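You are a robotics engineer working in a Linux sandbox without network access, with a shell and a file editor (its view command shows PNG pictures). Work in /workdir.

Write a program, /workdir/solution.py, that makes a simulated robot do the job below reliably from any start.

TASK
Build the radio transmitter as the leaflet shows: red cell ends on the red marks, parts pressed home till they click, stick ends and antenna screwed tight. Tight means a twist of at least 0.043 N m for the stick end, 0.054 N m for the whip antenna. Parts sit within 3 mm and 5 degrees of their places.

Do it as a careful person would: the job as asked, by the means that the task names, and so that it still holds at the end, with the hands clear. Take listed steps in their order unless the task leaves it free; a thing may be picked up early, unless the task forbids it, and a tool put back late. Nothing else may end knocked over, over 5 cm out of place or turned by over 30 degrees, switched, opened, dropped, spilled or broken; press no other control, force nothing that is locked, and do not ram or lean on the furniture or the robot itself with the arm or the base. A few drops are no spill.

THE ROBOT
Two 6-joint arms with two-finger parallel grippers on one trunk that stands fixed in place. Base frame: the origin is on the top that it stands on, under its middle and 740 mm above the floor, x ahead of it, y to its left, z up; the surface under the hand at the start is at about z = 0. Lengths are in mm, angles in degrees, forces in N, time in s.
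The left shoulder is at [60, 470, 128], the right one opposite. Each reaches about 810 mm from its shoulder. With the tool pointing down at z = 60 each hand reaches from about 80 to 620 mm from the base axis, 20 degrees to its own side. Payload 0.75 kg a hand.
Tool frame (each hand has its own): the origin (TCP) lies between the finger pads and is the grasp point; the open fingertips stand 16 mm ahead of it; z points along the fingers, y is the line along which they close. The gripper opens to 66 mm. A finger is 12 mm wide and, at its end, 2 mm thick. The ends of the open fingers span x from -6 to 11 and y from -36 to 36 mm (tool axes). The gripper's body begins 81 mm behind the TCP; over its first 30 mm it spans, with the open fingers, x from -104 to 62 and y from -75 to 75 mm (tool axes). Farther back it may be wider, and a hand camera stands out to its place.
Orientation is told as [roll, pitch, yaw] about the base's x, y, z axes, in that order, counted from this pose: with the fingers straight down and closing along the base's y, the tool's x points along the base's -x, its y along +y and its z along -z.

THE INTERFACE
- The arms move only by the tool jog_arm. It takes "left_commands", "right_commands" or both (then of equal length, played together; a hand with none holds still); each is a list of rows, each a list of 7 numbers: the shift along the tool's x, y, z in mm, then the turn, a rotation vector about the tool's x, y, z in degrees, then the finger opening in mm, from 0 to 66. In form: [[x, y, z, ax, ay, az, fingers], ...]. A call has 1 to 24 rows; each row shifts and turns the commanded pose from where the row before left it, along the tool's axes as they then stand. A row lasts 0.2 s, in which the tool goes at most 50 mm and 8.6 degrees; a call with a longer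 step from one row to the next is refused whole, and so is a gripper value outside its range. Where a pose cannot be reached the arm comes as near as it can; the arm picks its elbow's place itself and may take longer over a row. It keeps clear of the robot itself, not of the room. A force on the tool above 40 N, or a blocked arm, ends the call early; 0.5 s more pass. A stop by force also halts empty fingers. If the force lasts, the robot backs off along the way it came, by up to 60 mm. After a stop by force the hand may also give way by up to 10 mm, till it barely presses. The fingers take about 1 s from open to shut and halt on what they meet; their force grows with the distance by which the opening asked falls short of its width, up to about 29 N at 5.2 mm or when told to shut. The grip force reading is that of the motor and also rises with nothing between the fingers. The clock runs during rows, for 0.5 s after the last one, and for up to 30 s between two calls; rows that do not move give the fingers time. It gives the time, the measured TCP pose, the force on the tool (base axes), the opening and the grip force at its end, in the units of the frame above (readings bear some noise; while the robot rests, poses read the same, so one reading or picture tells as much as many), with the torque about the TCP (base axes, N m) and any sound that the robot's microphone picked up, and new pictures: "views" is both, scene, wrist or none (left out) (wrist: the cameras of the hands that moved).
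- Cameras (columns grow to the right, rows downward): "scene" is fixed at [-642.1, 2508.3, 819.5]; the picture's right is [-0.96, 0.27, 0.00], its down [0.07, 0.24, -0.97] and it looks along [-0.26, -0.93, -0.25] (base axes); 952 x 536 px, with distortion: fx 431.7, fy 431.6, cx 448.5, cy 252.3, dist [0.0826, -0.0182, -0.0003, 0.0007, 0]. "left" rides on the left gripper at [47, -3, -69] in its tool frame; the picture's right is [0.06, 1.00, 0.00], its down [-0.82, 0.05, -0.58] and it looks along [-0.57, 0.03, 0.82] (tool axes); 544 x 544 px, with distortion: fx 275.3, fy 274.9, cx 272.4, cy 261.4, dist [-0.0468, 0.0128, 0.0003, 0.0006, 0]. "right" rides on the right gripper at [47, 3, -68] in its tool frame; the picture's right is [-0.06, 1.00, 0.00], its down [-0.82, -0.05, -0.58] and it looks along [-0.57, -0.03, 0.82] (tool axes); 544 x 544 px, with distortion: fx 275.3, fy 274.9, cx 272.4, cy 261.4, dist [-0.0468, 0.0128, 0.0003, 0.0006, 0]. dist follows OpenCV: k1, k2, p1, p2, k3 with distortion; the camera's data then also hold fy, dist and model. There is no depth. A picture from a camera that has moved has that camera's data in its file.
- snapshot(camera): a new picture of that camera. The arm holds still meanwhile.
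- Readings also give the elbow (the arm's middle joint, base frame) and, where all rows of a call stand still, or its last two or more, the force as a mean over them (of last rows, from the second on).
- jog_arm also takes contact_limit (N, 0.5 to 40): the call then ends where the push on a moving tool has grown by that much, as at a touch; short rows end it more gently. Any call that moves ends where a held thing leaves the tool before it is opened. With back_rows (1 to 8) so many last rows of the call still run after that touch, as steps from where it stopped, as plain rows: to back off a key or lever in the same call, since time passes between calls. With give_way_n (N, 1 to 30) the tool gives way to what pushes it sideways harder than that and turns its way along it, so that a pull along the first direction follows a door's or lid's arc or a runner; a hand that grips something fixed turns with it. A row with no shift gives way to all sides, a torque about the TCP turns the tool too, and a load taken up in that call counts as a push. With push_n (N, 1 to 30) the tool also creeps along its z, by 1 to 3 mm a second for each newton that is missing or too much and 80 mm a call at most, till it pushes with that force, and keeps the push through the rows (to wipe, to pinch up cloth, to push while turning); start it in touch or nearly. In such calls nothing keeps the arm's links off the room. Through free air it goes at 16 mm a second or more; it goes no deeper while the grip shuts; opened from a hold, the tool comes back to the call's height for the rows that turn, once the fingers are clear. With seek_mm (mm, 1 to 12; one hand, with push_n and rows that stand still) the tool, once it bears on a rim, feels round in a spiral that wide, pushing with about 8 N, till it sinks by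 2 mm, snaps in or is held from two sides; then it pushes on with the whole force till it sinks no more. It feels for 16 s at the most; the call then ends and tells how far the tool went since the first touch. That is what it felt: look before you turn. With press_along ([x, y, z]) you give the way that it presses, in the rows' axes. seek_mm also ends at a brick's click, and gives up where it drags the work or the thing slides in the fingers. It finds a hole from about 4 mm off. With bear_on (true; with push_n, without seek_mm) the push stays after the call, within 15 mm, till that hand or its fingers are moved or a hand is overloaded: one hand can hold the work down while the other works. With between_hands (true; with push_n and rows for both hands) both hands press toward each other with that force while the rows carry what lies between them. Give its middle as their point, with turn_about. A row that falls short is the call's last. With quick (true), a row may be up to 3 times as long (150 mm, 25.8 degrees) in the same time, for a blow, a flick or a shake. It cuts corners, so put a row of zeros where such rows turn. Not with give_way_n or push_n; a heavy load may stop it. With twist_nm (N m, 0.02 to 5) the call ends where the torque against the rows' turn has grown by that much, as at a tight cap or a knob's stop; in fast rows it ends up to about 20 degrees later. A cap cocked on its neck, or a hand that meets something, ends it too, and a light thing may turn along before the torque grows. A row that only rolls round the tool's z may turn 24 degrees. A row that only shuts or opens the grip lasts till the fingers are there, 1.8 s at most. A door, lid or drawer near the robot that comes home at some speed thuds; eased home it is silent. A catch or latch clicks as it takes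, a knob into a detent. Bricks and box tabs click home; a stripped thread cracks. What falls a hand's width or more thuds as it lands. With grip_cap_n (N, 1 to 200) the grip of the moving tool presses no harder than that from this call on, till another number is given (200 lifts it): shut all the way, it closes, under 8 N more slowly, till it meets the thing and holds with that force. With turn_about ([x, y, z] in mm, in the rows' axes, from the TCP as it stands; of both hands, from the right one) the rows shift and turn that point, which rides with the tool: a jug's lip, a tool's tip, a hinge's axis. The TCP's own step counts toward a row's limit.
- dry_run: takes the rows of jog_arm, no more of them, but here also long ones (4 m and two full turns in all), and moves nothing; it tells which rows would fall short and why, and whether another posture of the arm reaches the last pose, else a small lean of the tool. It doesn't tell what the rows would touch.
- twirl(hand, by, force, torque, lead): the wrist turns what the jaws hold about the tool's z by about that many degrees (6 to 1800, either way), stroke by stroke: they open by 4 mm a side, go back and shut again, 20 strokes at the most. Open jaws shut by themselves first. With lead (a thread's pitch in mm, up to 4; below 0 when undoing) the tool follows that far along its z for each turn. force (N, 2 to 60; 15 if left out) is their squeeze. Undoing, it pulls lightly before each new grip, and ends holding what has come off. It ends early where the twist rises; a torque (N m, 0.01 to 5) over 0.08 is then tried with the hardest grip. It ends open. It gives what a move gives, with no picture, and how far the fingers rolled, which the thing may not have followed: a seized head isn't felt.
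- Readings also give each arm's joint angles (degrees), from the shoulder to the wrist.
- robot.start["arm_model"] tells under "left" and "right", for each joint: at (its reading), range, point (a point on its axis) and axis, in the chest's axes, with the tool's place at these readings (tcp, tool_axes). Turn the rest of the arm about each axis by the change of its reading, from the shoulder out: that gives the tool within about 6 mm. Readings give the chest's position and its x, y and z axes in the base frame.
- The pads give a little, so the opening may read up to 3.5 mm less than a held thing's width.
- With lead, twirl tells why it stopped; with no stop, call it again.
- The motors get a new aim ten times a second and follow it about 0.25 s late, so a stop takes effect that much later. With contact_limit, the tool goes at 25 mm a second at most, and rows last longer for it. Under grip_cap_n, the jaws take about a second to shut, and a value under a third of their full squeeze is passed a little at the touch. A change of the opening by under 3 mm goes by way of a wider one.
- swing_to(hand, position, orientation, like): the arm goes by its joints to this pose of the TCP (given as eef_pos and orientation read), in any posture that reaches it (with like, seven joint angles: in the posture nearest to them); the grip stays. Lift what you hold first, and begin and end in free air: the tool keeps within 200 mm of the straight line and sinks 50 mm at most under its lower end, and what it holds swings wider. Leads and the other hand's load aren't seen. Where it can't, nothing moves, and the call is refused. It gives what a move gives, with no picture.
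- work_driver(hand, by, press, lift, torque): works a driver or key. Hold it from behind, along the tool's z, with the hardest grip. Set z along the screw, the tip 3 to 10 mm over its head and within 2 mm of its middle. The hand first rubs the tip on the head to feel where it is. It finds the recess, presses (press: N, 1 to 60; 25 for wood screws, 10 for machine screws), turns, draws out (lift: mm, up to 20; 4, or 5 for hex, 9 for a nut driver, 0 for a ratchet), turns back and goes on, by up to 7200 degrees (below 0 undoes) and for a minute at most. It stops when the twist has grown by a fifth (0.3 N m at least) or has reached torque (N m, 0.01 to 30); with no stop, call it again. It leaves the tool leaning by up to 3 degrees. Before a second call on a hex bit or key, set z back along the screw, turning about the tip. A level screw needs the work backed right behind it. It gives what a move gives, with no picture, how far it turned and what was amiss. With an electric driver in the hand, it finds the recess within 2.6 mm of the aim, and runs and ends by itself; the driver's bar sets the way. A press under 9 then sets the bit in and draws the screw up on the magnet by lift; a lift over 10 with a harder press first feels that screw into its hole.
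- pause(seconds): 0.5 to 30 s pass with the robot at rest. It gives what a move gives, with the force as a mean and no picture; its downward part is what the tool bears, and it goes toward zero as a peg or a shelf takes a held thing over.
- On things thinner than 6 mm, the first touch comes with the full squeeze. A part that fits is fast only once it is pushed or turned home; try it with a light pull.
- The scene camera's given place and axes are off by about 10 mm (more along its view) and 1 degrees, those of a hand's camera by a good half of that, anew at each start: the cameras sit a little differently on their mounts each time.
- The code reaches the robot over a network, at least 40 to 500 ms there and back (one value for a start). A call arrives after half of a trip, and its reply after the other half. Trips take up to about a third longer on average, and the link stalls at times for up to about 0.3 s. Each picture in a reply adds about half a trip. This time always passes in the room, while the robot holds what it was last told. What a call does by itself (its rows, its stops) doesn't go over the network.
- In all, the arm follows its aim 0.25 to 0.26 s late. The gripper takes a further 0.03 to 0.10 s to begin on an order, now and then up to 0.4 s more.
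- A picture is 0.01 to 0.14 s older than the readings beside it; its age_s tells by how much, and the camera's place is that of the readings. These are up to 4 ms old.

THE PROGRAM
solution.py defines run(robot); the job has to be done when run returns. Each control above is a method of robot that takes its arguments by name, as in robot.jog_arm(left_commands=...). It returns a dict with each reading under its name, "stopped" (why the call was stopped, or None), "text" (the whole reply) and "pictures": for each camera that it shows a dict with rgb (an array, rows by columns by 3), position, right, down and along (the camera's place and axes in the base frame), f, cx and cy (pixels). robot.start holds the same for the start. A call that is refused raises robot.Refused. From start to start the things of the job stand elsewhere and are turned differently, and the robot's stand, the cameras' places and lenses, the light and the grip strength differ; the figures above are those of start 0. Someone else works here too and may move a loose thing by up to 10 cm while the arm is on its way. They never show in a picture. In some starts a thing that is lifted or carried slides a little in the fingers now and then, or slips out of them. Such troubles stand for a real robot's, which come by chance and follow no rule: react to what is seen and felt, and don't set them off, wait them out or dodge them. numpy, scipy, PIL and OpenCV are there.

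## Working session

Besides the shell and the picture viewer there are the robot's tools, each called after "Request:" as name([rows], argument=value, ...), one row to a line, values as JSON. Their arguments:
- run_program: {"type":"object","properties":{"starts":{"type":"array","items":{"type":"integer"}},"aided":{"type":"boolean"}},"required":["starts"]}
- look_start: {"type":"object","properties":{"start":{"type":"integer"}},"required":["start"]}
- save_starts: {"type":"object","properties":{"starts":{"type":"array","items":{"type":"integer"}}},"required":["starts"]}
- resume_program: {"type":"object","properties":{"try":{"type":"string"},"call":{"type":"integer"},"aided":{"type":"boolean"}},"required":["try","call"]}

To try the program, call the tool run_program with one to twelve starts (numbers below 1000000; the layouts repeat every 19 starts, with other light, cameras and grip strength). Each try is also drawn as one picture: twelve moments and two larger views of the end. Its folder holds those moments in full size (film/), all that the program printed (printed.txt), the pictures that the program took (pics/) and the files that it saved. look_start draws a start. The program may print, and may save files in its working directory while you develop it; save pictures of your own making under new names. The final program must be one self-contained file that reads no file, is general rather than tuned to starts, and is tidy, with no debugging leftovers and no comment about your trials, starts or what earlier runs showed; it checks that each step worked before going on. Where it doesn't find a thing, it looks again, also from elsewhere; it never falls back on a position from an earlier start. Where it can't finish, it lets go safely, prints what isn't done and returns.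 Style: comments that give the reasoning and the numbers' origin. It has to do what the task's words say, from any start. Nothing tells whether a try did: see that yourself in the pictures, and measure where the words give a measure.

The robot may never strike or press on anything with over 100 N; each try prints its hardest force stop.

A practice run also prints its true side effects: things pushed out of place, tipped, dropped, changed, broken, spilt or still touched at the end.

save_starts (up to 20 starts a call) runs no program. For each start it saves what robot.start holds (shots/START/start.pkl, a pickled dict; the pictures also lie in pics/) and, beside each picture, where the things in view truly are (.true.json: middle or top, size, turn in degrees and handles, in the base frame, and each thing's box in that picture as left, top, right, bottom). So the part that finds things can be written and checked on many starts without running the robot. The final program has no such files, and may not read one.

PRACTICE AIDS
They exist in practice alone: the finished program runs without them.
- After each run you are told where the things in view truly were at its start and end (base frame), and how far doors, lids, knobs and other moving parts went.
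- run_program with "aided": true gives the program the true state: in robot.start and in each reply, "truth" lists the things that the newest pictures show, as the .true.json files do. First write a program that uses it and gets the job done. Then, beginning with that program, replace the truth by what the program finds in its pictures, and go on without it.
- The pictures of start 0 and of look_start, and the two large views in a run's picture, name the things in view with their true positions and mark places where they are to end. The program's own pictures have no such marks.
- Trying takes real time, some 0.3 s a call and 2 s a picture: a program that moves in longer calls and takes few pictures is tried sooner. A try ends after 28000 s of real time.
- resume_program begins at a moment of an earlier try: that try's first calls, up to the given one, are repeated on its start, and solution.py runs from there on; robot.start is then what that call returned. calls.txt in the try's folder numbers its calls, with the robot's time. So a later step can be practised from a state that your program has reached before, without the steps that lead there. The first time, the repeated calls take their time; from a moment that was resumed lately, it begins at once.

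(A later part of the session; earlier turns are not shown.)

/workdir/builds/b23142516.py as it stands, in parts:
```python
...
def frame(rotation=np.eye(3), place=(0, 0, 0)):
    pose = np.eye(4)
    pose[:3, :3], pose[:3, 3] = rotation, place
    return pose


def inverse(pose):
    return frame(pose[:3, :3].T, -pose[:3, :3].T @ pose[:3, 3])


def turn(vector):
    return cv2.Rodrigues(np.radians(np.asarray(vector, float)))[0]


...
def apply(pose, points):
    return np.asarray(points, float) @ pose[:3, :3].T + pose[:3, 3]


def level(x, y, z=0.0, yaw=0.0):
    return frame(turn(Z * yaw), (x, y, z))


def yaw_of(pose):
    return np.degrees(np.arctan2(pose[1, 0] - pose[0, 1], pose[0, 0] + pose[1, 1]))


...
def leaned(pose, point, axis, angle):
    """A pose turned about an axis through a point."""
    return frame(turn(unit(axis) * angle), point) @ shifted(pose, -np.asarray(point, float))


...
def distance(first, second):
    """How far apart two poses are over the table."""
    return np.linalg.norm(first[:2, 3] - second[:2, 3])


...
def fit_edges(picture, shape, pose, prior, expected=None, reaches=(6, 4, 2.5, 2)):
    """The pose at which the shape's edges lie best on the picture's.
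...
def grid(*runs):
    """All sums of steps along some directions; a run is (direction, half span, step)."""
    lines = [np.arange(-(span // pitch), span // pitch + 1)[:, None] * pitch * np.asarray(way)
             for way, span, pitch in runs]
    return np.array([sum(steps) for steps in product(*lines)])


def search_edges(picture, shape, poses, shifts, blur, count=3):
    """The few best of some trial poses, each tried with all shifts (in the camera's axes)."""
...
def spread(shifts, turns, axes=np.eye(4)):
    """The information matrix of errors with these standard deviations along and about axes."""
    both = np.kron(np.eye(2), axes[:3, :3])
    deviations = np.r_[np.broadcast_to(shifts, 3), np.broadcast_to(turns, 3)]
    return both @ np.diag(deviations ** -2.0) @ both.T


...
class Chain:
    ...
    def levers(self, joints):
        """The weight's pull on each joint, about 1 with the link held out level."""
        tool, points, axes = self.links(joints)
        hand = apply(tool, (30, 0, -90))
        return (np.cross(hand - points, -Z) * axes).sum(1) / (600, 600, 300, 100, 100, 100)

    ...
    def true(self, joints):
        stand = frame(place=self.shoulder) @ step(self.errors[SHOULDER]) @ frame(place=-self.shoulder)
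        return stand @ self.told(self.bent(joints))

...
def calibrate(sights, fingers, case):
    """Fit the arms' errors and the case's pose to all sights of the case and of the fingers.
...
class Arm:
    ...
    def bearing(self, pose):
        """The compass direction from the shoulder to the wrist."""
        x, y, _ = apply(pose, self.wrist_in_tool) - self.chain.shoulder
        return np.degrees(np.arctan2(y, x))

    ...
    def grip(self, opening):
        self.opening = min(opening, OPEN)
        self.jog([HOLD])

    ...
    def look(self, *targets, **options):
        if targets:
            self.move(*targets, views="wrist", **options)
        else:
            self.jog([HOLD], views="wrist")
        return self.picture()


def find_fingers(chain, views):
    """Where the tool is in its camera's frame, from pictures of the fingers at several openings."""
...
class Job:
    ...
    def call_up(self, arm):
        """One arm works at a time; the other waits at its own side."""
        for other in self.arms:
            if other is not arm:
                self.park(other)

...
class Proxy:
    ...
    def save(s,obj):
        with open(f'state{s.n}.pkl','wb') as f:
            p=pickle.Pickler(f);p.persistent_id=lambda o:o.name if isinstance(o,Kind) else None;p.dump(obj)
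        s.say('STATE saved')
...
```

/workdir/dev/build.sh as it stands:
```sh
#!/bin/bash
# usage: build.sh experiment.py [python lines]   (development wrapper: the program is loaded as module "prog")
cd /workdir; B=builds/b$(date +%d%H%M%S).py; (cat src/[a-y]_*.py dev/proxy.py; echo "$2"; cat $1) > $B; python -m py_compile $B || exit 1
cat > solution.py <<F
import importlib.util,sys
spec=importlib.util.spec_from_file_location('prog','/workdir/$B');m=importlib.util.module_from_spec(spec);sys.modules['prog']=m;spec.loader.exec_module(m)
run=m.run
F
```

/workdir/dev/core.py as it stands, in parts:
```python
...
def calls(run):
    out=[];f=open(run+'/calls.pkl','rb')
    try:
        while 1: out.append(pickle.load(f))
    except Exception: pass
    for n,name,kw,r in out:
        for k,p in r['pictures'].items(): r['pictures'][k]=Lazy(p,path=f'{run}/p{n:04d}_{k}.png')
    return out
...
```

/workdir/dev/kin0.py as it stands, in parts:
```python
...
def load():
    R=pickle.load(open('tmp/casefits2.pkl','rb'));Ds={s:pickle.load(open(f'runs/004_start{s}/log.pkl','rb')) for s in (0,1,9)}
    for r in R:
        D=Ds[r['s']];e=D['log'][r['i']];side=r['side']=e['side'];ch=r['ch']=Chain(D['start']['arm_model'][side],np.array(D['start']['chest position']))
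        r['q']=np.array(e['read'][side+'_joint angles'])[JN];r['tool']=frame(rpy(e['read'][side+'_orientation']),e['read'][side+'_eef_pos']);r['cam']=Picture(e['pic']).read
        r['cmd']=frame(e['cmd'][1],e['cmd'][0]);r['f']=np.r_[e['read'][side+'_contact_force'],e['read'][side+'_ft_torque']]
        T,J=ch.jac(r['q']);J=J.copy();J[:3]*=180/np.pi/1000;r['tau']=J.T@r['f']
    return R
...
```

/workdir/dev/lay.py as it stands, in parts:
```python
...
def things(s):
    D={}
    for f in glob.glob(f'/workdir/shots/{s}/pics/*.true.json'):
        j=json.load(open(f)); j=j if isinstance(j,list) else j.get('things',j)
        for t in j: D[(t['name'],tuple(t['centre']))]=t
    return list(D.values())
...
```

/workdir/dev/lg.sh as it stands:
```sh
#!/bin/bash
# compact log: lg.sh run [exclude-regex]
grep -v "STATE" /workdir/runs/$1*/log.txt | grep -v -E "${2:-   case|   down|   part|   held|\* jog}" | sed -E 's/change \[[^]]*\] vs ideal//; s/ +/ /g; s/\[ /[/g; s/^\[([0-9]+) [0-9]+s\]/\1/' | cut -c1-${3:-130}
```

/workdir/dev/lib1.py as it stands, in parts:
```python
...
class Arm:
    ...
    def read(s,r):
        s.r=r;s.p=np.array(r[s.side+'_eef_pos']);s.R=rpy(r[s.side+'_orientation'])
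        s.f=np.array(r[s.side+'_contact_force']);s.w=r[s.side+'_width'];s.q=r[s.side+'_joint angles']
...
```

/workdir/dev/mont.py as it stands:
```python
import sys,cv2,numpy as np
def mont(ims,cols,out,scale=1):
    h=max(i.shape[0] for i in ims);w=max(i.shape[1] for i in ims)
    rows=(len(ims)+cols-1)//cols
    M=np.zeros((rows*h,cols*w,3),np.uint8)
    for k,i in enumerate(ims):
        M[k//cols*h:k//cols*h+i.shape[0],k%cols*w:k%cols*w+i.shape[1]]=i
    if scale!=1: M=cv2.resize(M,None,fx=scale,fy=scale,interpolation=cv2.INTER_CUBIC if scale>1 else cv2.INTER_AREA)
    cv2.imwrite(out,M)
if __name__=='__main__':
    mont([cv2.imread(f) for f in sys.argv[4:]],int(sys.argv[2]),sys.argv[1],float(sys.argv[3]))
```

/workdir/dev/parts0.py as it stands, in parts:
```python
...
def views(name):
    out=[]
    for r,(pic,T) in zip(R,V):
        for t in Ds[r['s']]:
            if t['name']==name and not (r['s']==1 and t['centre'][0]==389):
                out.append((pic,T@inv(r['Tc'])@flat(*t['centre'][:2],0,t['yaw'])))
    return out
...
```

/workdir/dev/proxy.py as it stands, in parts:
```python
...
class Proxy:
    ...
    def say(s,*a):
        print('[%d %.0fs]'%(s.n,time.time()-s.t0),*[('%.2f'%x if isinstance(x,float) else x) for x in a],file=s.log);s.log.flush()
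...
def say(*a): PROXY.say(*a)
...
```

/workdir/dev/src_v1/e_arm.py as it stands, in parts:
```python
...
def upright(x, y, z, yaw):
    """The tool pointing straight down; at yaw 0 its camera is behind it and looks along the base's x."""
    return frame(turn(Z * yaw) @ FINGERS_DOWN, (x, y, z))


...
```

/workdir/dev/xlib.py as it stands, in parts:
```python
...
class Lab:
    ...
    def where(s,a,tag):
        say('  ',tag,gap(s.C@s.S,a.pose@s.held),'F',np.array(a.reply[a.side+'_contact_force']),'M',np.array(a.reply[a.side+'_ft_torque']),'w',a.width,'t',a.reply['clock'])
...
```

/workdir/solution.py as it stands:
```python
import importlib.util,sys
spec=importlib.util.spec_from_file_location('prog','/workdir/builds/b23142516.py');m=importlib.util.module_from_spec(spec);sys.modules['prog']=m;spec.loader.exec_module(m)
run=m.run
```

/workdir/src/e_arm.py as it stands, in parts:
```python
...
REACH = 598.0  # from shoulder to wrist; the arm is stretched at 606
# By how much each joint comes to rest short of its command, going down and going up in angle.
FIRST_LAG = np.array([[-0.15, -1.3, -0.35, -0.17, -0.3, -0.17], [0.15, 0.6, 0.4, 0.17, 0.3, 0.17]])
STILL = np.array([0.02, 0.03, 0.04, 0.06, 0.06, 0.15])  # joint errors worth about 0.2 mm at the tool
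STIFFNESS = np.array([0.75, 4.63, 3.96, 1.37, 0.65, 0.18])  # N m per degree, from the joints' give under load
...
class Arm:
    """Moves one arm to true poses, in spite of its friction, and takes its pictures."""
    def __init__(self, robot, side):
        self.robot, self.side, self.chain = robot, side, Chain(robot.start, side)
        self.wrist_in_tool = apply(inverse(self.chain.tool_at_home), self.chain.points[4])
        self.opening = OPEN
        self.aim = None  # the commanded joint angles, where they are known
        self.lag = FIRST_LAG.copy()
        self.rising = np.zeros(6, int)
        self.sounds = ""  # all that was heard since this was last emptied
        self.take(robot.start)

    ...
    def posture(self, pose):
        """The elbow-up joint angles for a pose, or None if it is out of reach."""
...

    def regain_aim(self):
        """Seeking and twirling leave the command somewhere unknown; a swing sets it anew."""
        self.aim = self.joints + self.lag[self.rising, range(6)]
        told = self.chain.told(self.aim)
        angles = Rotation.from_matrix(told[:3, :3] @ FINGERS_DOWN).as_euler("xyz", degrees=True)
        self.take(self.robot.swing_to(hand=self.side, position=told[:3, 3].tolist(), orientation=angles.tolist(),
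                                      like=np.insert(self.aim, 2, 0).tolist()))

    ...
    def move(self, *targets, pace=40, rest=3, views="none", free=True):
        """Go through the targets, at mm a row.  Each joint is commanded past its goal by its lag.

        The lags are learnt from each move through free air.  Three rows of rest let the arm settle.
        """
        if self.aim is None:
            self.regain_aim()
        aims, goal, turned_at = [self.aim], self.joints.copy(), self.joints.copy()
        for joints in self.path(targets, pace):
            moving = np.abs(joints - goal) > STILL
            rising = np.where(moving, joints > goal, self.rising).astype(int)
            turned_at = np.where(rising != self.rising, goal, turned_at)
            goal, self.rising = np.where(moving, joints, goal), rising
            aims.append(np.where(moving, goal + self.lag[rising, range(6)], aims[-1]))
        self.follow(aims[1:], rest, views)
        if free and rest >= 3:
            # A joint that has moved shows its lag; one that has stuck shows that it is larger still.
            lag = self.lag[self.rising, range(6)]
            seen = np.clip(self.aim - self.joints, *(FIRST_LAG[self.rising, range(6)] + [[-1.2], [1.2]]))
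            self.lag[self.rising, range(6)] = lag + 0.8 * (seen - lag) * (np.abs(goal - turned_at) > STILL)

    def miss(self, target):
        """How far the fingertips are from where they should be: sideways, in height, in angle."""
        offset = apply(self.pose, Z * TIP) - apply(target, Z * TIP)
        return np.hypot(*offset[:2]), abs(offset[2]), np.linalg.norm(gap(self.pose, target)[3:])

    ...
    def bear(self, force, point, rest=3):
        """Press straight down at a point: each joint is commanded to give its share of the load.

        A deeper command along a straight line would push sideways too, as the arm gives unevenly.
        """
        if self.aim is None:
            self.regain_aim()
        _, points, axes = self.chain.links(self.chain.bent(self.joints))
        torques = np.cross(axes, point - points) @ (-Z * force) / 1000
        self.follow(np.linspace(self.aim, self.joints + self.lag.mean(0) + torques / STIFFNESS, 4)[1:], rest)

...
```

```bash
cd /workdir; cat dev/core.py dev/lay.py dev/t8.py; ls shots shots/0 shots/0/pics; python - <<'E'
import json,glob
for f in sorted(glob.glob('/workdir/shots/0/pics/*.true.json')):
    j=json.load(open(f));print(f)
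    j=j if isinstance(j,list) else j.get('things',j)
    for t in j[:4]: print('  ',t)
E
```

```text
import glob,sys
sys.path.insert(0,'/workdir/dev')
for _f in sorted(glob.glob('/workdir/src/[a-y]_*.py')): exec(compile(open(_f).read(),_f,'exec'))
import pickle,time
from mont import mont
np.set_printoptions(precision=2,suppress=True,linewidth=170)
def draw(pic,items,scale=2,gam=.75,mask=True):
    im=(255*(np.clip(pic.colours[...,::-1],0,255)/255)**gam).astype(np.uint8)
    im=cv2.resize(im,None,fx=scale,fy=scale,interpolation=cv2.INTER_CUBIC)
    if mask:
        cs,_=cv2.findContours(cv2.resize(pic.free,None,fx=scale,fy=scale,interpolation=0),cv2.RETR_LIST,cv2.CHAIN_APPROX_SIMPLE);cv2.drawContours(im,cs,-1,(0,160,255),1)
    for shape,T in items:
        p,uv,n,t,w=shape.outline(pic,T)
        if len(p)==0: continue
        off,st=pic.edges(uv,n,t,2)
        for q,o,s in zip(uv,off,st): cv2.circle(im,tuple((((q+.5)*scale-.5)*16).astype(int).tolist()),14,(0,255,0) if abs(o)<1 and s>.09 else (255,0,255),-1,cv2.LINE_AA,4)
    return im
def fit_dims(keys,views,rounds=(4,3,2,2),verbose=True,sig=3):
    """views: list of dict(pic,make,pose,prior[,expected]); joint GN on D[keys] and the poses (Schur)."""
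    D0={k:D[k] for k in keys}
    for v in views: v.setdefault('expected',v['pose'])
    for reach in rounds:
        n=len(keys);H=np.eye(n)/sig**2;b=np.array([D0[k]-D[k] for k in keys])/sig**2;rs=[]
        for v in views:
            pic=v['pic'];shape=v['make']();f=fit_edges(pic,shape,v['pose'],v['prior'],v['expected'],(reach,reach));T=v['pose']=f.pose;v['fit']=f
            eq=edge_equations(pic,shape,T,reach)
            if eq is None: continue
            P,found,nn,J,w,clear=eq;uv=pic.project(apply(T,P));r=((found-uv)*nn).sum(1);t=w*clear/(1+(3.5*r/reach)**2)**2/EDGE_NOISE**2
            eye=inverse(T)[:3,3];allp=lambda s:np.concatenate([s.edges,*s._flanks(eye)])[:,0];A=allp(shape)
            from scipy.spatial import cKDTree
            idx=cKDTree(A).query(P)[1];K=np.zeros((len(P),n))
            for i,k in enumerate(keys):
                for e in (1e-4,-1e-4):
                    D[k]+=e;B=allp(v['make']());D[k]-=e
                    if len(B)==len(A): K[:,i]=((pic.project(apply(T,B[idx]))-uv)*nn).sum(1)/e;break
            Hjj=J.T@(J*t[:,None])+v['prior'];Hjk=J.T@(K*t[:,None]);S=np.linalg.solve(Hjj,Hjk)
            H+=K.T@(K*t[:,None])-Hjk.T@S;b+=K.T@(t*r)-S.T@(J.T@(t*r)+v['prior']@gap(T,v['expected']));rs+=list(r[clear>.5])
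        d=np.linalg.solve(H,b)
        for k,x in zip(keys,d): D[k]+=x
    sd=np.sqrt(np.diag(np.linalg.inv(H)))
    if verbose: print('median miss %.2f'%np.median(np.abs(rs)),'support %.2f'%np.mean([v['fit'].support for v in views]),' '.join('%s=%.2f(%.2f)'%(k,D[k],s) for k,s in zip(keys,sd)))
NAMES={'screen module':'screen','button module':'button','stick gimbal':'gimbal','gimbal bezel':'bezel','trim wheel':'wheel','stick end':'end','round cell':'cell','battery cover':'cover','whip antenna':'antenna'}
def zoom(pic,items,n=300,pad=1.35,**kw):
    shape,T=items[0];uv=shape.outline(pic,T,clipped=False)[1];c=(uv.min(0)+uv.max(0))/2;h=max(np.ptp(uv,axis=0).max()/2*pad,12);k=int(min(6,np.ceil(n/2/h)))
    im=draw(pic,items,k,**kw);M=np.array([[n/2/h/k,0,n/2-(c[0]+.5)*n/2/h],[0,n/2/h/k,n/2-(c[1]+.5)*n/2/h]])
    return cv2.warpAffine(im,M,(n,n))
def calls(run):
    out=[];f=open(run+'/calls.pkl','rb')
    try:
        while 1: out.append(pickle.load(f))
    except Exception: pass
    for n,name,kw,r in out:
        for k,p in r['pictures'].items(): r['pictures'][k]=Lazy(p,path=f'{run}/p{n:04d}_{k}.png')
    return out
class Lazy(dict):
    def __missing__(s,k):
        if k!='rgb': raise KeyError(k)
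        return cv2.imread(s['path'])[...,::-1].copy()
def last(k=1): return sorted(glob.glob('/workdir/runs/*'))[-k]
import json,glob,numpy as np
def things(s):
    D={}
    for f in glob.glob(f'/workdir/shots/{s}/pics/*.true.json'):
        j=json.load(open(f)); j=j if isinstance(j,list) else j.get('things',j)
        for t in j: D[(t['name'],tuple(t['centre']))]=t
    return list(D.values())
SITES={'screen':[(0,12)],'button':[(-78,59),(78,59)],'wheel':[(-42,59),(42,59)],'cell':[(-40,-42),(40,-42)],'cover':[(0,-42)],'gimbal':[(-56,16),(56,16)],'antenna':[(0,59)]}
if __name__=='__main__':
  for s in range(19):
    T=things(s);c=[t for t in T if 'case' in t['name']][0];a=np.radians(c['yaw']);R=np.array([[np.cos(a),-np.sin(a)],[np.sin(a),np.cos(a)]])
    d=lambda p:'%d/%d'%(np.hypot(p[0]-60,p[1]-470),np.hypot(p[0]-60,p[1]+470))
    print(s,'case',c['centre'][:2],c['yaw'],' '.join(k[:3]+':'+','.join(d(R@(np.array(p)-[0,5.5])+c['centre'][:2]) for p in v) for k,v in SITES.items()))
    print('    ',' '.join(n[0][:3]+':'+','.join(d(t['centre']) for t in T if t['name']==n[1]) for n in [('screen','screen module'),('button','button module'),('wheel','trim wheel'),('cell','round cell'),('cover','battery cover'),('gimbal','stick gimbal'),('bezel','gimbal bezel'),('end','stick end'),('antenna','whip antenna')]))
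from core import *
from lay import things
KIND={k.name:k for k in LEAFLET};KIND['end']=END
def table_from_truth(T):
    t=Table()
    for x in T:
        if 'case' in x['name']: t.case=level(*x['centre'][:2],0,x['yaw'])@level(0,-6)
        elif x['name'] in NAMES: t.loose.append(Part(KIND[NAMES[x['name']]],level(*x['centre'][:2],5*('ant' in x['name']),x['yaw'])))
    return t
class R: pass
if __name__=='__main__':
  for s in map(int,sys.argv[1:]):
    r=R();r.start=pickle.load(open(f'/workdir/shots/{s}/start.pkl','rb'));arms=[Arm(r,k) for k in('left','right')];t=table_from_truth(things(s));o=[];t0=time.time()
    for kind in LEAFLET:
        sites=list(kind.sites)
        while sites and (ps:=[p for p in t.loose if p.kind is kind]):
            plan,p,site=min(((Planner(t,arms,p,site).best(),p,site) for p in ps for site in sites),key=lambda x:x[0].cost)
            if plan.cost==np.inf: o.append(kind.name[:3]+':NONE');t.loose.remove(p);sites.remove(site);continue
            o.append('%s:%s%d%s(%.0f)'%(kind.name[:3],plan.grasp.arm.side[0],plan.grasp.lean,'>%d,%d'%tuple(plan.goal[:2,3]) if plan.relay else '',plan.cost))
            if plan.relay: p.pose=plan.goal
            else: t.loose.remove(p);sites.remove(site);t.fitted.append(Part(kind,plan.goal))
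    print(s,'%.0fs'%(time.time()-t0),' '.join(o))
shots:
0
1
10
11
12
13
14
15
16
17
18
2
3
4
5
6
7
8
9

shots/0:
pics
start.pkl

shots/0/pics:
000_left.json
000_left.png
000_left.true.json
000_right.json
000_right.png
000_right.true.json
000_scene.json
000_scene.png
000_scene.true.json
/workdir/shots/0/pics/000_left.true.json
   {'name': 'transmitter case', 'centre': [334.0, 50.0, 20.0], 'size': [190.0, 136.0, 40.0], 'yaw': -90.0, 'tilt': 0, 'foot_top_z': [0.0, 40.0], 'box': [70, -13, 342, 207]}
   {'name': 'stick gimbal', 'centre': [489.0, 283.0, 23.0], 'size': [40.0, 40.0, 46.0], 'yaw': -86.0, 'tilt': 0, 'foot_top_z': [0.0, 46.0]}
   {'name': 'screen module', 'centre': [235.0, 196.0, 11.0], 'size': [44.0, 34.0, 21.0], 'yaw': -81.0, 'tilt': 0, 'foot_top_z': [0.0, 21.0], 'box': [383, -24, 465, 21]}
   {'name': 'gimbal bezel', 'centre': [310.0, 246.0, 8.0], 'size': [52.0, 52.0, 16.0], 'yaw': 152.0, 'tilt': 0, 'foot_top_z': [0.0, 16.0], 'box': [393, 62, 491, 160]}
/workdir/shots/0/pics/000_right.true.json
   {'name': 'transmitter case', 'centre': [334.0, 50.0, 20.0], 'size': [190.0, 136.0, 40.0], 'yaw': -90.0, 'tilt': 0, 'foot_top_z': [0.0, 40.0], 'box': [361, 55, 560, 203]}
   {'name': 'stick gimbal', 'centre': [489.0, 283.0, 23.0], 'size': [40.0, 40.0, 46.0], 'yaw': -86.0, 'tilt': 0, 'foot_top_z': [0.0, 46.0], 'box': [550, 234, 560, 257]}
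   {'name': 'screen module', 'centre': [235.0, 196.0, 11.0], 'size': [44.0, 34.0, 21.0], 'yaw': -81.0, 'tilt': 0, 'foot_top_z': [0.0, 21.0]}
   {'name': 'gimbal bezel', 'centre': [310.0, 246.0, 8.0], 'size': [52.0, 52.0, 16.0], 'yaw': 152.0, 'tilt': 0, 'foot_top_z': [0.0, 16.0]}
/workdir/shots/0/pics/000_scene.true.json
   {'name': 'transmitter case', 'centre': [334.0, 50.0, 20.0], 'size': [190.0, 136.0, 40.0], 'yaw': -90.0, 'tilt': 0, 'foot_top_z': [0.0, 40.0], 'box': [135, 290, 162, 309]}
   {'name': 'stick gimbal', 'centre': [489.0, 283.0, 23.0], 'size': [40.0, 40.0, 46.0], 'yaw': -86.0, 'tilt': 0, 'foot_top_z': [0.0, 46.0], 'box': [72, 316, 89, 327]}
   {'name': 'screen module', 'centre': [235.0, 196.0, 11.0], 'size': [44.0, 34.0, 21.0], 'yaw': -81.0, 'tilt': 0, 'foot_top_z': [0.0, 21.0], 'box': [151, 306, 161, 314]}
   {'name': 'gimbal bezel', 'centre': [310.0, 246.0, 8.0], 'size': [52.0, 52.0, 16.0], 'yaw': 152.0, 'tilt': 0, 'foot_top_z': [0.0, 16.0]}
```

View /workdir/start0/pics/000_left.png

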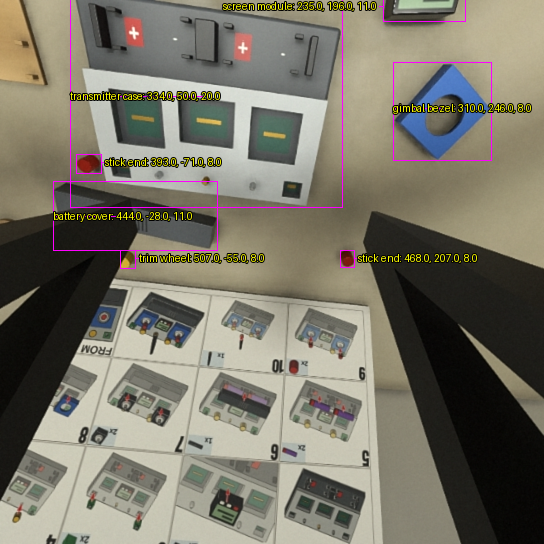

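View /workdir/start0/pics/000_right.png

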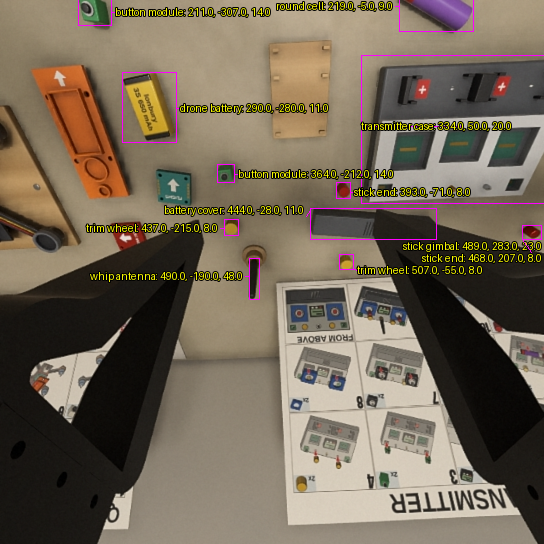

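```bash
cd /workdir; grep -v STATE runs/016_start0/log.txt | cut -c1-420 | head -30; dev/lg.sh 015 | tail -32; ls runs/016_start0 | grep -v png | head -20
```

```text
[323 5s] pressed [-0.63 -1.11 60.64  0.04  0.5   0.15]
[324 62s]    * twirl it has come off its thread and is still held ['heard: pop', 'fingers rolled: 520.0', 'strokes: 6', 'stopped: it has come off its thread and is still held']
[324 62s] twirl [  0.65  -2.05  62.64 -16.78  12.11 -97.21] w 13.90 t 683.40 {'stopped': 'it has come off its thread and is still held', 'clock': 683.4, 'left_eef_pos': [335.8, 116.0, 77.8], 'left_orientation': [10.4, -0.3, 167.6], 'left_contact_force': [-1.4, 0.5, 3.7], 'left_ft_torque': [0.15, 0.04, 0.02], 'left_width': 13.9, 'left_gripper_force': 17.6, 'left_joint angles': [48.3, 18.6, 0.0, 94.8, 9.8, 61.1, -148.5
[325 134s]    * twirl None ['fingers rolled: 720.0', 'strokes: 5']
[325 134s] twirl [  3.59  -6.02  64.11 -16.13  11.59 -95.57] w 22.90 t 730.40 {'stopped': None, 'clock': 730.4, 'left_eef_pos': [337.7, 120.4, 79.4], 'left_orientation': [10.1, -0.9, 169.3], 'left_contact_force': [-2.3, 1.9, 0.1], 'left_mean force': [-1.75, 1.86, -0.85], 'left_ft_torque': [-0.1, -0.05, 0.03], 'left_width': 22.9, 'left_gripper_force': 0.3, 'left_joint angles': [47.7, 18.4, 0.0, 94.8, 9.8, 61.8, -147.2
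[326 208s]    * twirl None ['fingers rolled: 720.0', 'strokes: 5']
[326 208s] twirl [  5.46  -6.59  62.18 -15.85  11.41 -93.98] w 21.40 t 777.30 {'stopped': None, 'clock': 777.3, 'left_eef_pos': [337.2, 122.3, 77.5], 'left_orientation': [10.1, -1.2, 170.9], 'left_contact_force': [-1.0, 2.8, 0.1], 'left_mean force': [-1.9, 2.11, -0.82], 'left_ft_torque': [-0.11, -0.04, 0.06], 'left_width': 21.4, 'left_gripper_force': 0.0, 'left_joint angles': [47.6, 18.2, 0.0, 95.4, 9.8, 61.3, -145.8
[327 253s]    * twirl the twist at the wrist rose to the torque asked for ['fingers rolled: 196.0', 'strokes: 4', 'stopped: the twist at the wrist rose to the torque asked for']
[327 253s] twirl [ 5.75 -5.76 61.71  5.59 -4.72 34.77] w 21.00 t 808.50 {'stopped': 'the twist at the wrist rose to the torque asked for', 'clock': 808.5, 'left_eef_pos': [336.9, 121.6, 77.2], 'left_orientation': [-7.2, -6.9, -57.0], 'left_contact_force': [0.5, -0.7, 0.8], 'left_mean force': [0.59, -0.56, 0.35], 'left_ft_torque': [0.06, 0.01, -0.01], 'left_width': 21.0, 'left_gripper_force': 0.1, 'left_joint angles':
[329 256s]    case 0.51 353.22 [ 0.08  1.59  0.01  0.09 -0.01 -1.14] sd [0.05 0.03 0.05 0.02]
[329 256s]   LEFT AT stick end 0.38 14.12 [ 0.55 -2.85 -8.3   0.78 -1.39 -0.  ]
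[329 257s] PLAN antenna [ 497.24 -190.55] right 120 0 9.00 relay [150. -45.] -30.00
[331 262s]    part 0.84 28.55 [-0.15  0.72  0.05  0.07 -0.11  0.  ]
[335 270s]    down [0.79 0.75 0.22]
[337 275s]    held 0.87 59.57 change [ 0.7  -0.39  0.94  0.88  0.   -0.  ] vs ideal [ 0.7  -0.39  1.08  0.88  0.   -0.  ] w 10.70
[338 280s]    held 0.84 57.67 change [ 0.4  -0.47  0.11 -0.31 -0.26  0.  ] vs ideal [ 1.11 -0.86  1.19  0.58 -0.25  0.  ] w 10.70
[340 284s]    lower to 0.90 [ 1.31 -0.29  0.68 -0.13  0.02  0.07] F [ 0.1 -0.1  6.1]
[341 286s]    lower to -2.82 [ 1.28 -0.17  0.7   0.02 -0.23  0.09] F [-0.4 -1.6 10.8]
[344 292s]    part 0.93 31.64 [-0.42  0.82  0.25  0.1  -0.14  0.  ]
[344 293s] PLAN antenna [151.07 -44.87] left 300 0 0.00  [ 0. 59.] 90.00
[346 299s]    part 0.88 37.35 [-1.58  1.91 -0.87 -0.01 -0.01 -0.  ]
[353 307s]    down [0.87 1.51 0.14]
[355 313s]    held 0.90 60.63 change [ 0.54  0.59  0.2   0.62 -0.53 -0.  ] vs ideal [ 0.8   0.13  1.51  0.62 -0.53 -0.  ] w 10.70
[356 318s]    held 0.97 63.22 change [-0.38  0.64  0.23  0.26  0.19 -0.  ] vs ideal [ 0.42  0.77  1.75  0.88 -0.35 -0.  ] w 10.70
[356 318s]    case 0.51 266.57 [-0.24 -0.37  0.35  0.05  0.01  0.02] sd [0.05 0.04 0.05 0.02]
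[356 318s]   seen offset [-0.91 -1.83 59.16  0.06  0.59  0.01]
[357 321s]    held 0.98 65.62 change [-0.41  0.75  0.28  0.63  0.35 -0.01] vs ideal [ 0.01  1.51  2.04  1.52  0.   -0.01] w 10.70
[357 321s]    case 0.53 247.13 [ 0.36 -0.07  0.34  0.13  0.07  0.09] sd [0.05 0.04 0.05 0.03]
[357 321s]   seen offset [-0.16  2.22 40.46  0.6   0.65 -0.1 ]
[358 323s]    held 0.97 63.86 change [-0.4   0.65  0.24  0.52  0.33 -0.01] vs ideal [-0.4   2.16  2.31  2.04  0.34 -0.01] w 10.70
273 lower to 30.08 [-1.14 0.69 30.86 -0.09 0.19 0.02] F [1.3 -0.5 0.9]
274 lower to 28.50 [-1.14 0.59 30.36 -0.09 0.19 0.02] F [0.2 -0.7 3.3]
274 ENTERED bezel 0
275 press 8 [-0.51 0.93 29.45 0.01 0.09 0.3 ] F [4.8 -4.2 4. ] snap
275 SNAP bezel
278 LEFT AT bezel 0.67 156.36 [0.47 0.08 -0.15 0.26 -0.75 0.15]
278 PLAN bezel [105.24 91.45] right 0 10 7.37 [56. 16.] 0.00
287 seen offset [0.75 -0.48 58.57 0.24 1.1 0.14]
288 seen offset [-0.81 1.8 46.19 -0.02 0.05 -0.31]
289 seen offset [-0.14 0.79 43.29 0.18 -0.04 0.07]
290 peck [-0.1 -0.73 38.83 -0.11 -0.14 0.21]
291 lower to 33.83 [-0.01 -0.05 34.58 -0.01 0.16 0.11] F [0.4 1. 1.8]
292 lower to 29.58 [-0.38 0.03 31.48 0.18 0.06 0.08] F [1.3 0.7 3.3]
293 lower to 28.50 [-0.48 -0.07 31.08 0.18 0.06 0.09] F [1. 0.7 3.9]
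293 ENTERED bezel 0
294 press 8 [-0.12 -0.26 30.3 0.19 0.16 0.09] F [5.8 8.8 7.1] snap
294 SNAP bezel
297 LEFT AT bezel 0.75 118.69 [-0.25 0.04 1.03 0.32 -2.69 0.26]
297 PLAN stick end [475.24 206.45] left 150 0 0.00 [-56. 16.] -150.00
309 seen offset [0.97 0.63 80.21 -1.47 -2.46 -0.26]
310 seen offset [-0.3 0.05 68.51 -0.18 0.04 0.06]
311 peck [0.32 0.4 62.98 0.19 -0.1 -0.15]
312 lower to 57.98 [-1.26 0.74 62.57 0.09 0.45 -0.04] F [0.7 -0.2 14.6]
313 seen offset [-0.99 0.27 62.82 -1.94 -2.81 -0.1 ]
315 seen offset [-0.62 0.21 69.63 -0.51 -0.78 -0.24]
316 peck [-0.32 0.05 63. 0.14 -0.15 -0.06]
317 lower to 58.00 [-1.74 0.29 62.5 0.09 0.49 0.09] F [-1. 1. 14.1]
318 seen offset [-0.82 -0.14 63.11 -2.16 -2.81 -0.2 ]
320 seen offset [-0.46 -0.62 65.76 -0.6 -0.99 -0.5 ]
321 peck [-0.08 -1.55 61.47 0.19 0.03 0.07]
322 lower to 56.47 [-0.6 -1.25 60.54 0.04 0.5 0.25] F [-1. 4.1 15.8]
322 ENTERED stick end 2
calls.pkl
calls.txt
film
fits.pkl
log.txt
pics
printed.txt
solution.py
state329.pkl
state372.pkl
```

```bash
cd /workdir/dev; python - <<'E'
from lay import things
import numpy as np
N={'screen module','button module','stick gimbal','gimbal bezel','trim wheel','stick end','round cell','battery cover','whip antenna'}
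import cv2
im=np.full((1500,900,3),255,np.uint8);col={}
for s in range(19):
    for t in things(s):
        x,y=t['centre'][:2];c=(0,0,255) if t['name'] in N else (255,0,0) if 'case' in t['name'] else (170,170,170)
        cv2.circle(im,(int(x)+100,750-int(y)),4,c,-1)
        if t['name'] not in N: col.setdefault(t['name'],[]).append([*t['centre'],*t['size']])
for y in(470,-470):
    for r in(10,200,400,600): cv2.circle(im,(160,750-y),r,(0,160,0),1)
cv2.circle(im,(100,750),58,(0,0,0),1)
cv2.imwrite('../tmp/a.png',cv2.resize(cv2.rotate(im,cv2.ROTATE_90_COUNTERCLOCKWISE),None,fx=.6,fy=.6,interpolation=cv2.INTER_AREA))
for k,v in col.items(): v=np.array(v);print(k,len(v),v[:,:2].min(0),v[:,:2].max(0),np.median(v[:,3:],0))
E
```

```text
transmitter case 19 [199. -13.] [415. 158.] [190. 136.  40.]
drone battery 8 [ 290. -280.] [ 290. -230.] [28. 58. 22.]
flight controller 3 [ 380. -280.] [ 380. -230.] [40. 40.  8.]
nose camera 2 [ 457. -282.] [ 457. -232.] [19. 27. 21.]
transmitter leaflet 1 [632. 173.] [632. 173.] [420. 193. 265.]
top deck 1 [ 316. -310.] [ 316. -310.] [ 50. 134.  11.]
propeller tube 1 [297. 425.] [297. 425.] [36. 36. 85.]
```

View /workdir/tmp/a.png

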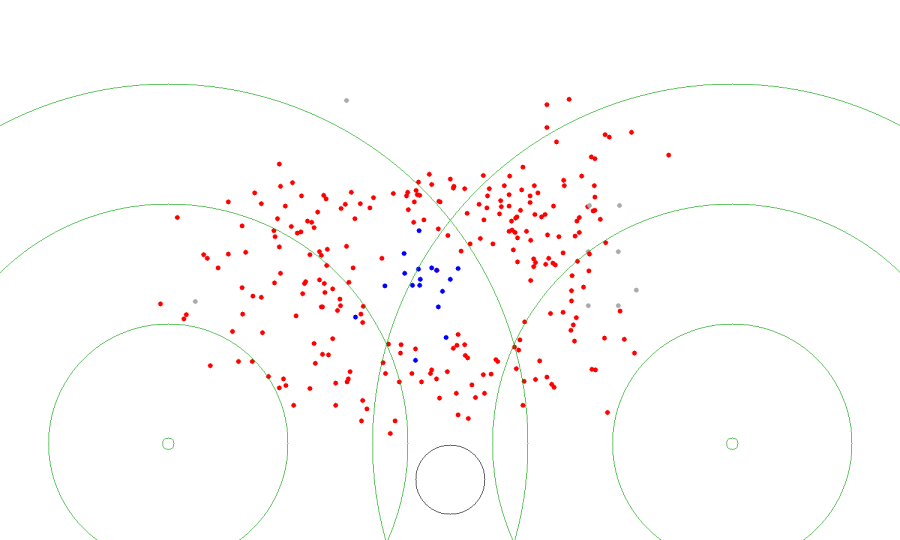

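```bash
cd /workdir; cp -r src dev/src_v2; python - <<'E'
import re
p='src/e_arm.py';s=open(p).read()
s=s.replace('''# By how much each joint comes to rest short of its command, going down and going up in angle.
FIRST_LAG = np.array([[-0.15, -1.3, -0.35, -0.17, -0.3, -0.17], [0.15, 0.6, 0.4, 0.17, 0.3, 0.17]])
''','''# By how much each joint comes to rest short of its command, going down and going up in angle,
# and what the arm's weight adds to that at the shoulder.  Both were fitted to free moves.
LAG = np.array([[-0.15, -0.75, -0.85, -0.1, -0.2, -0.1], [0.15, 0.2, -0.05, 0.15, 0.25, 0.2]])
WEIGHT_LAG = np.outer([-2.2, -0.8], np.eye(6)[1])
''')
s=s.replace("self.lag = FIRST_LAG.copy()","self.learnt = np.zeros_like(LAG)")
s=s.replace('''    def regain_aim(self):''','''    def lags(self, joints):
        return LAG + WEIGHT_LAG * self.chain.levers(joints) + self.learnt

    def regain_aim(self):''')
s=s.replace("self.aim = self.joints + self.lag[self.rising, range(6)]","self.aim = self.joints + self.lags(self.joints)[self.rising, range(6)]")
s=s.replace("goal + self.lag[rising, range(6)], aims[-1]))","goal + self.lags(goal)[rising, range(6)], aims[-1]))")
s=s.replace('''        aims, goal, turned_at =''','''        if distance(self.pose, targets[-1]) > 100:
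            self.learnt /= 2  # it was learnt for another posture
        aims, goal, turned_at =''')
a=s.index("            # A joint that has moved shows its lag");b=s.index("    def miss(")
s=s[:a]+'''            # What a joint lacks tells most about the way that it went, and something about the other.
            lacking = np.clip(self.aim - self.joints - self.lags(goal)[self.rising, range(6)], -0.8, 0.8)
            shares = np.where(np.arange(2)[:, None] == self.rising, 0.7, 0.45)
            self.learnt = np.clip(self.learnt + shares * lacking * (np.abs(goal - turned_at) > STILL), -1.5, 1.5)

'''+s[b:]
s=s.replace("self.joints + self.lag.mean(0) +","self.joints + self.lags(self.joints).mean(0) +")
open(p,'w').write(s)
E
cd dev; python - <<'E'
from core import *
# re-check the lag model on run 015: aim-joints is not logged, so rebuild the command by integrating rows
class R: pass
C=calls('/workdir/runs/015_start0');print(len(C),C[1][1],list(C[1][2]))
r=R();r.start=pickle.load(open('/workdir/shots/0/start.pkl','rb'))
for side in('left','right'):
    a=Arm(r,side)
    for rad in(200,350,500,580):
        T=upright(60+rad*.7,np.sign(a.chain.shoulder[1])*(470-rad*.7),60,0);q=a.posture(T);print(side,rad,q,a.chain.levers(q),a.lags(q)[:,1])
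E
ls /workdir/dev/t1[01].py; sed -n 1,40p /workdir/dev/t11.py | cut -c1-220
```

```text
292 jog_arm ['right_commands', 'views', 'real', 'at']
left 200 [ 45.03 -20.47 144.98   0.04  55.53  44.96] [ 0.    0.29  0.75 -0.18 -0.21 -0.  ] [-1.4  -0.04]
left 350 [ 45.02   6.39 115.75   0.04  57.89  44.95] [ 0.    0.54  0.78 -0.18 -0.21 -0.  ] [-1.94 -0.23]
left 500 [45.01 31.94 75.75  0.04 72.34 44.95] [ 0.    0.79  0.88 -0.2  -0.21 -0.  ] [-2.49 -0.43]
left 580 [45.01 52.51 38.16  0.04 89.36 44.96] [ 0.    0.92  0.93 -0.21 -0.21 -0.  ] [-2.78 -0.54]
right 200 [ 44.98 -20.51 145.01   0.04  55.52  44.92] [ 0.    0.29  0.75 -0.17 -0.21 -0.  ] [-1.4  -0.04]
right 350 [ 44.99   6.36 115.8    0.03  57.87  44.93] [ 0.    0.54  0.78 -0.18 -0.21 -0.  ] [-1.94 -0.23]
right 500 [44.99 31.9  75.82  0.03 72.31 44.94] [ 0.    0.79  0.88 -0.2  -0.21 -0.  ] [-2.49 -0.43]
right 580 [44.99 52.42 38.32  0.03 89.29 44.95] [ 0.    0.92  0.93 -0.21 -0.21 -0.  ] [-2.78 -0.54]
/workdir/dev/t10.py
/workdir/dev/t11.py
from core import *
for run in sorted(glob.glob('/workdir/runs/017*')):
    o=pickle.load(open(run+'/w.pkl','rb'))
    for s in('left','right'):
        for r in(560,480,330):
            for name in('w1','w2','all','j2'):
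                L=np.array([x[3] for x in o if x[:3]==(s,r,name)]);M=np.array([x[4] for x in o if x[:3]==(s,r,name)])
                if name=='j2': print('    j2 moves',M[:,1],'others max',np.abs(M).max(0))
                elif name!='w2' or r==480: print(run[-6:],s[0],r,name,'mean',L.mean(0),'sd',L.std(0))
```

```bash
cd /workdir; cat > dev/x6.py <<'E'
import traceback
def lookouts(arm):
    side=np.sign(arm.chain.shoulder[1])
    for radius,bearing in((240,68),(450,72),(450,45),(450,15),(240,20)):
        x,y,_=arm.chain.shoulder+turn(-side*bearing*Z)@X*radius
        yield upright(x,y,250,-side*bearing)
def run(robot):
  robot=Proxy(robot)
  try:
    c=[t for t in robot.start['truth'] if 'case' in t['name']][0];case=level(*c['centre'][:2],0,c['yaw'])@level(0,-6)
    job=Job(robot);fingers={};sights=[];views=[]
    for a in job.arms[::-1]:
        side=np.sign(a.chain.shoulder[1]);V=[(a.look(upright(270,side*370,200,-side*25)),a.width)]
        for w in (40,15): a.grip(w);V.append((a.look(),a.width))
        f=fingers[a.chain]=find_fingers(a.chain,V);a.chain.errors[MOUNT]=gap(a.chain.given_mount,inverse(f.pose));say(a.side,'fingers',f.support,a.chain.errors[MOUNT]);a.opening=66
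    for a in job.arms:
        job.call_up(a)
        for T in lookouts(a): a.look(T);views.append((robot.n,a.side,a.joints,a.width));say('miss',np.array(a.miss(T)))
        mid=apply(case,(0,6,30));b=a.bearing(upright(*mid,0));out=turn(Z*b)@X
        for dy,h,tl in((0,130,0),(80,100,0),(-80,100,0),(0,95,20),(150,110,5)):
            T=upright(*mid[:2],30+h,b+dy)@frame(place=(-10,0,0))
            while a.posture(leaned(T,mid,np.cross(out,Z),tl)) is None: tl+=3
            pic=a.look(leaned(T,mid,np.cross(out,Z),tl));E=inverse(pic.camera)@case
            if len([1 for x in sights if x[0] is a.chain])<2:
                trial=[frame(turn(Z*r))@E for r in(-6,-3,0,3,6)];best=search_edges(pic,CASE,trial,grid((X,40,4),(Y,40,4),(Z,15,15)),5)
            else: best=[E]
            f=max((fit_edges(pic,CASE,T,spread(30,6),reaches=(12,8,5,3,2)) for T in best),key=lambda f:f.votes)
            sights.append((a.chain,a.joints,f));case,dis=calibrate(sights,fingers,case);say(a.side,dy,tl,'support',f.support,f.votes,'pred',gap(E,f.pose),dis)
    job.table.case=case;say('case',apply(case,6*Y),yaw_of(case),c['centre'],c['yaw'])
    for a in job.arms: say(a.chain.errors)
    robot.save((job,views))
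  except Exception: say(traceback.format_exc())
E
dev/build.sh dev/x6.py
```

```text
(no output)
```

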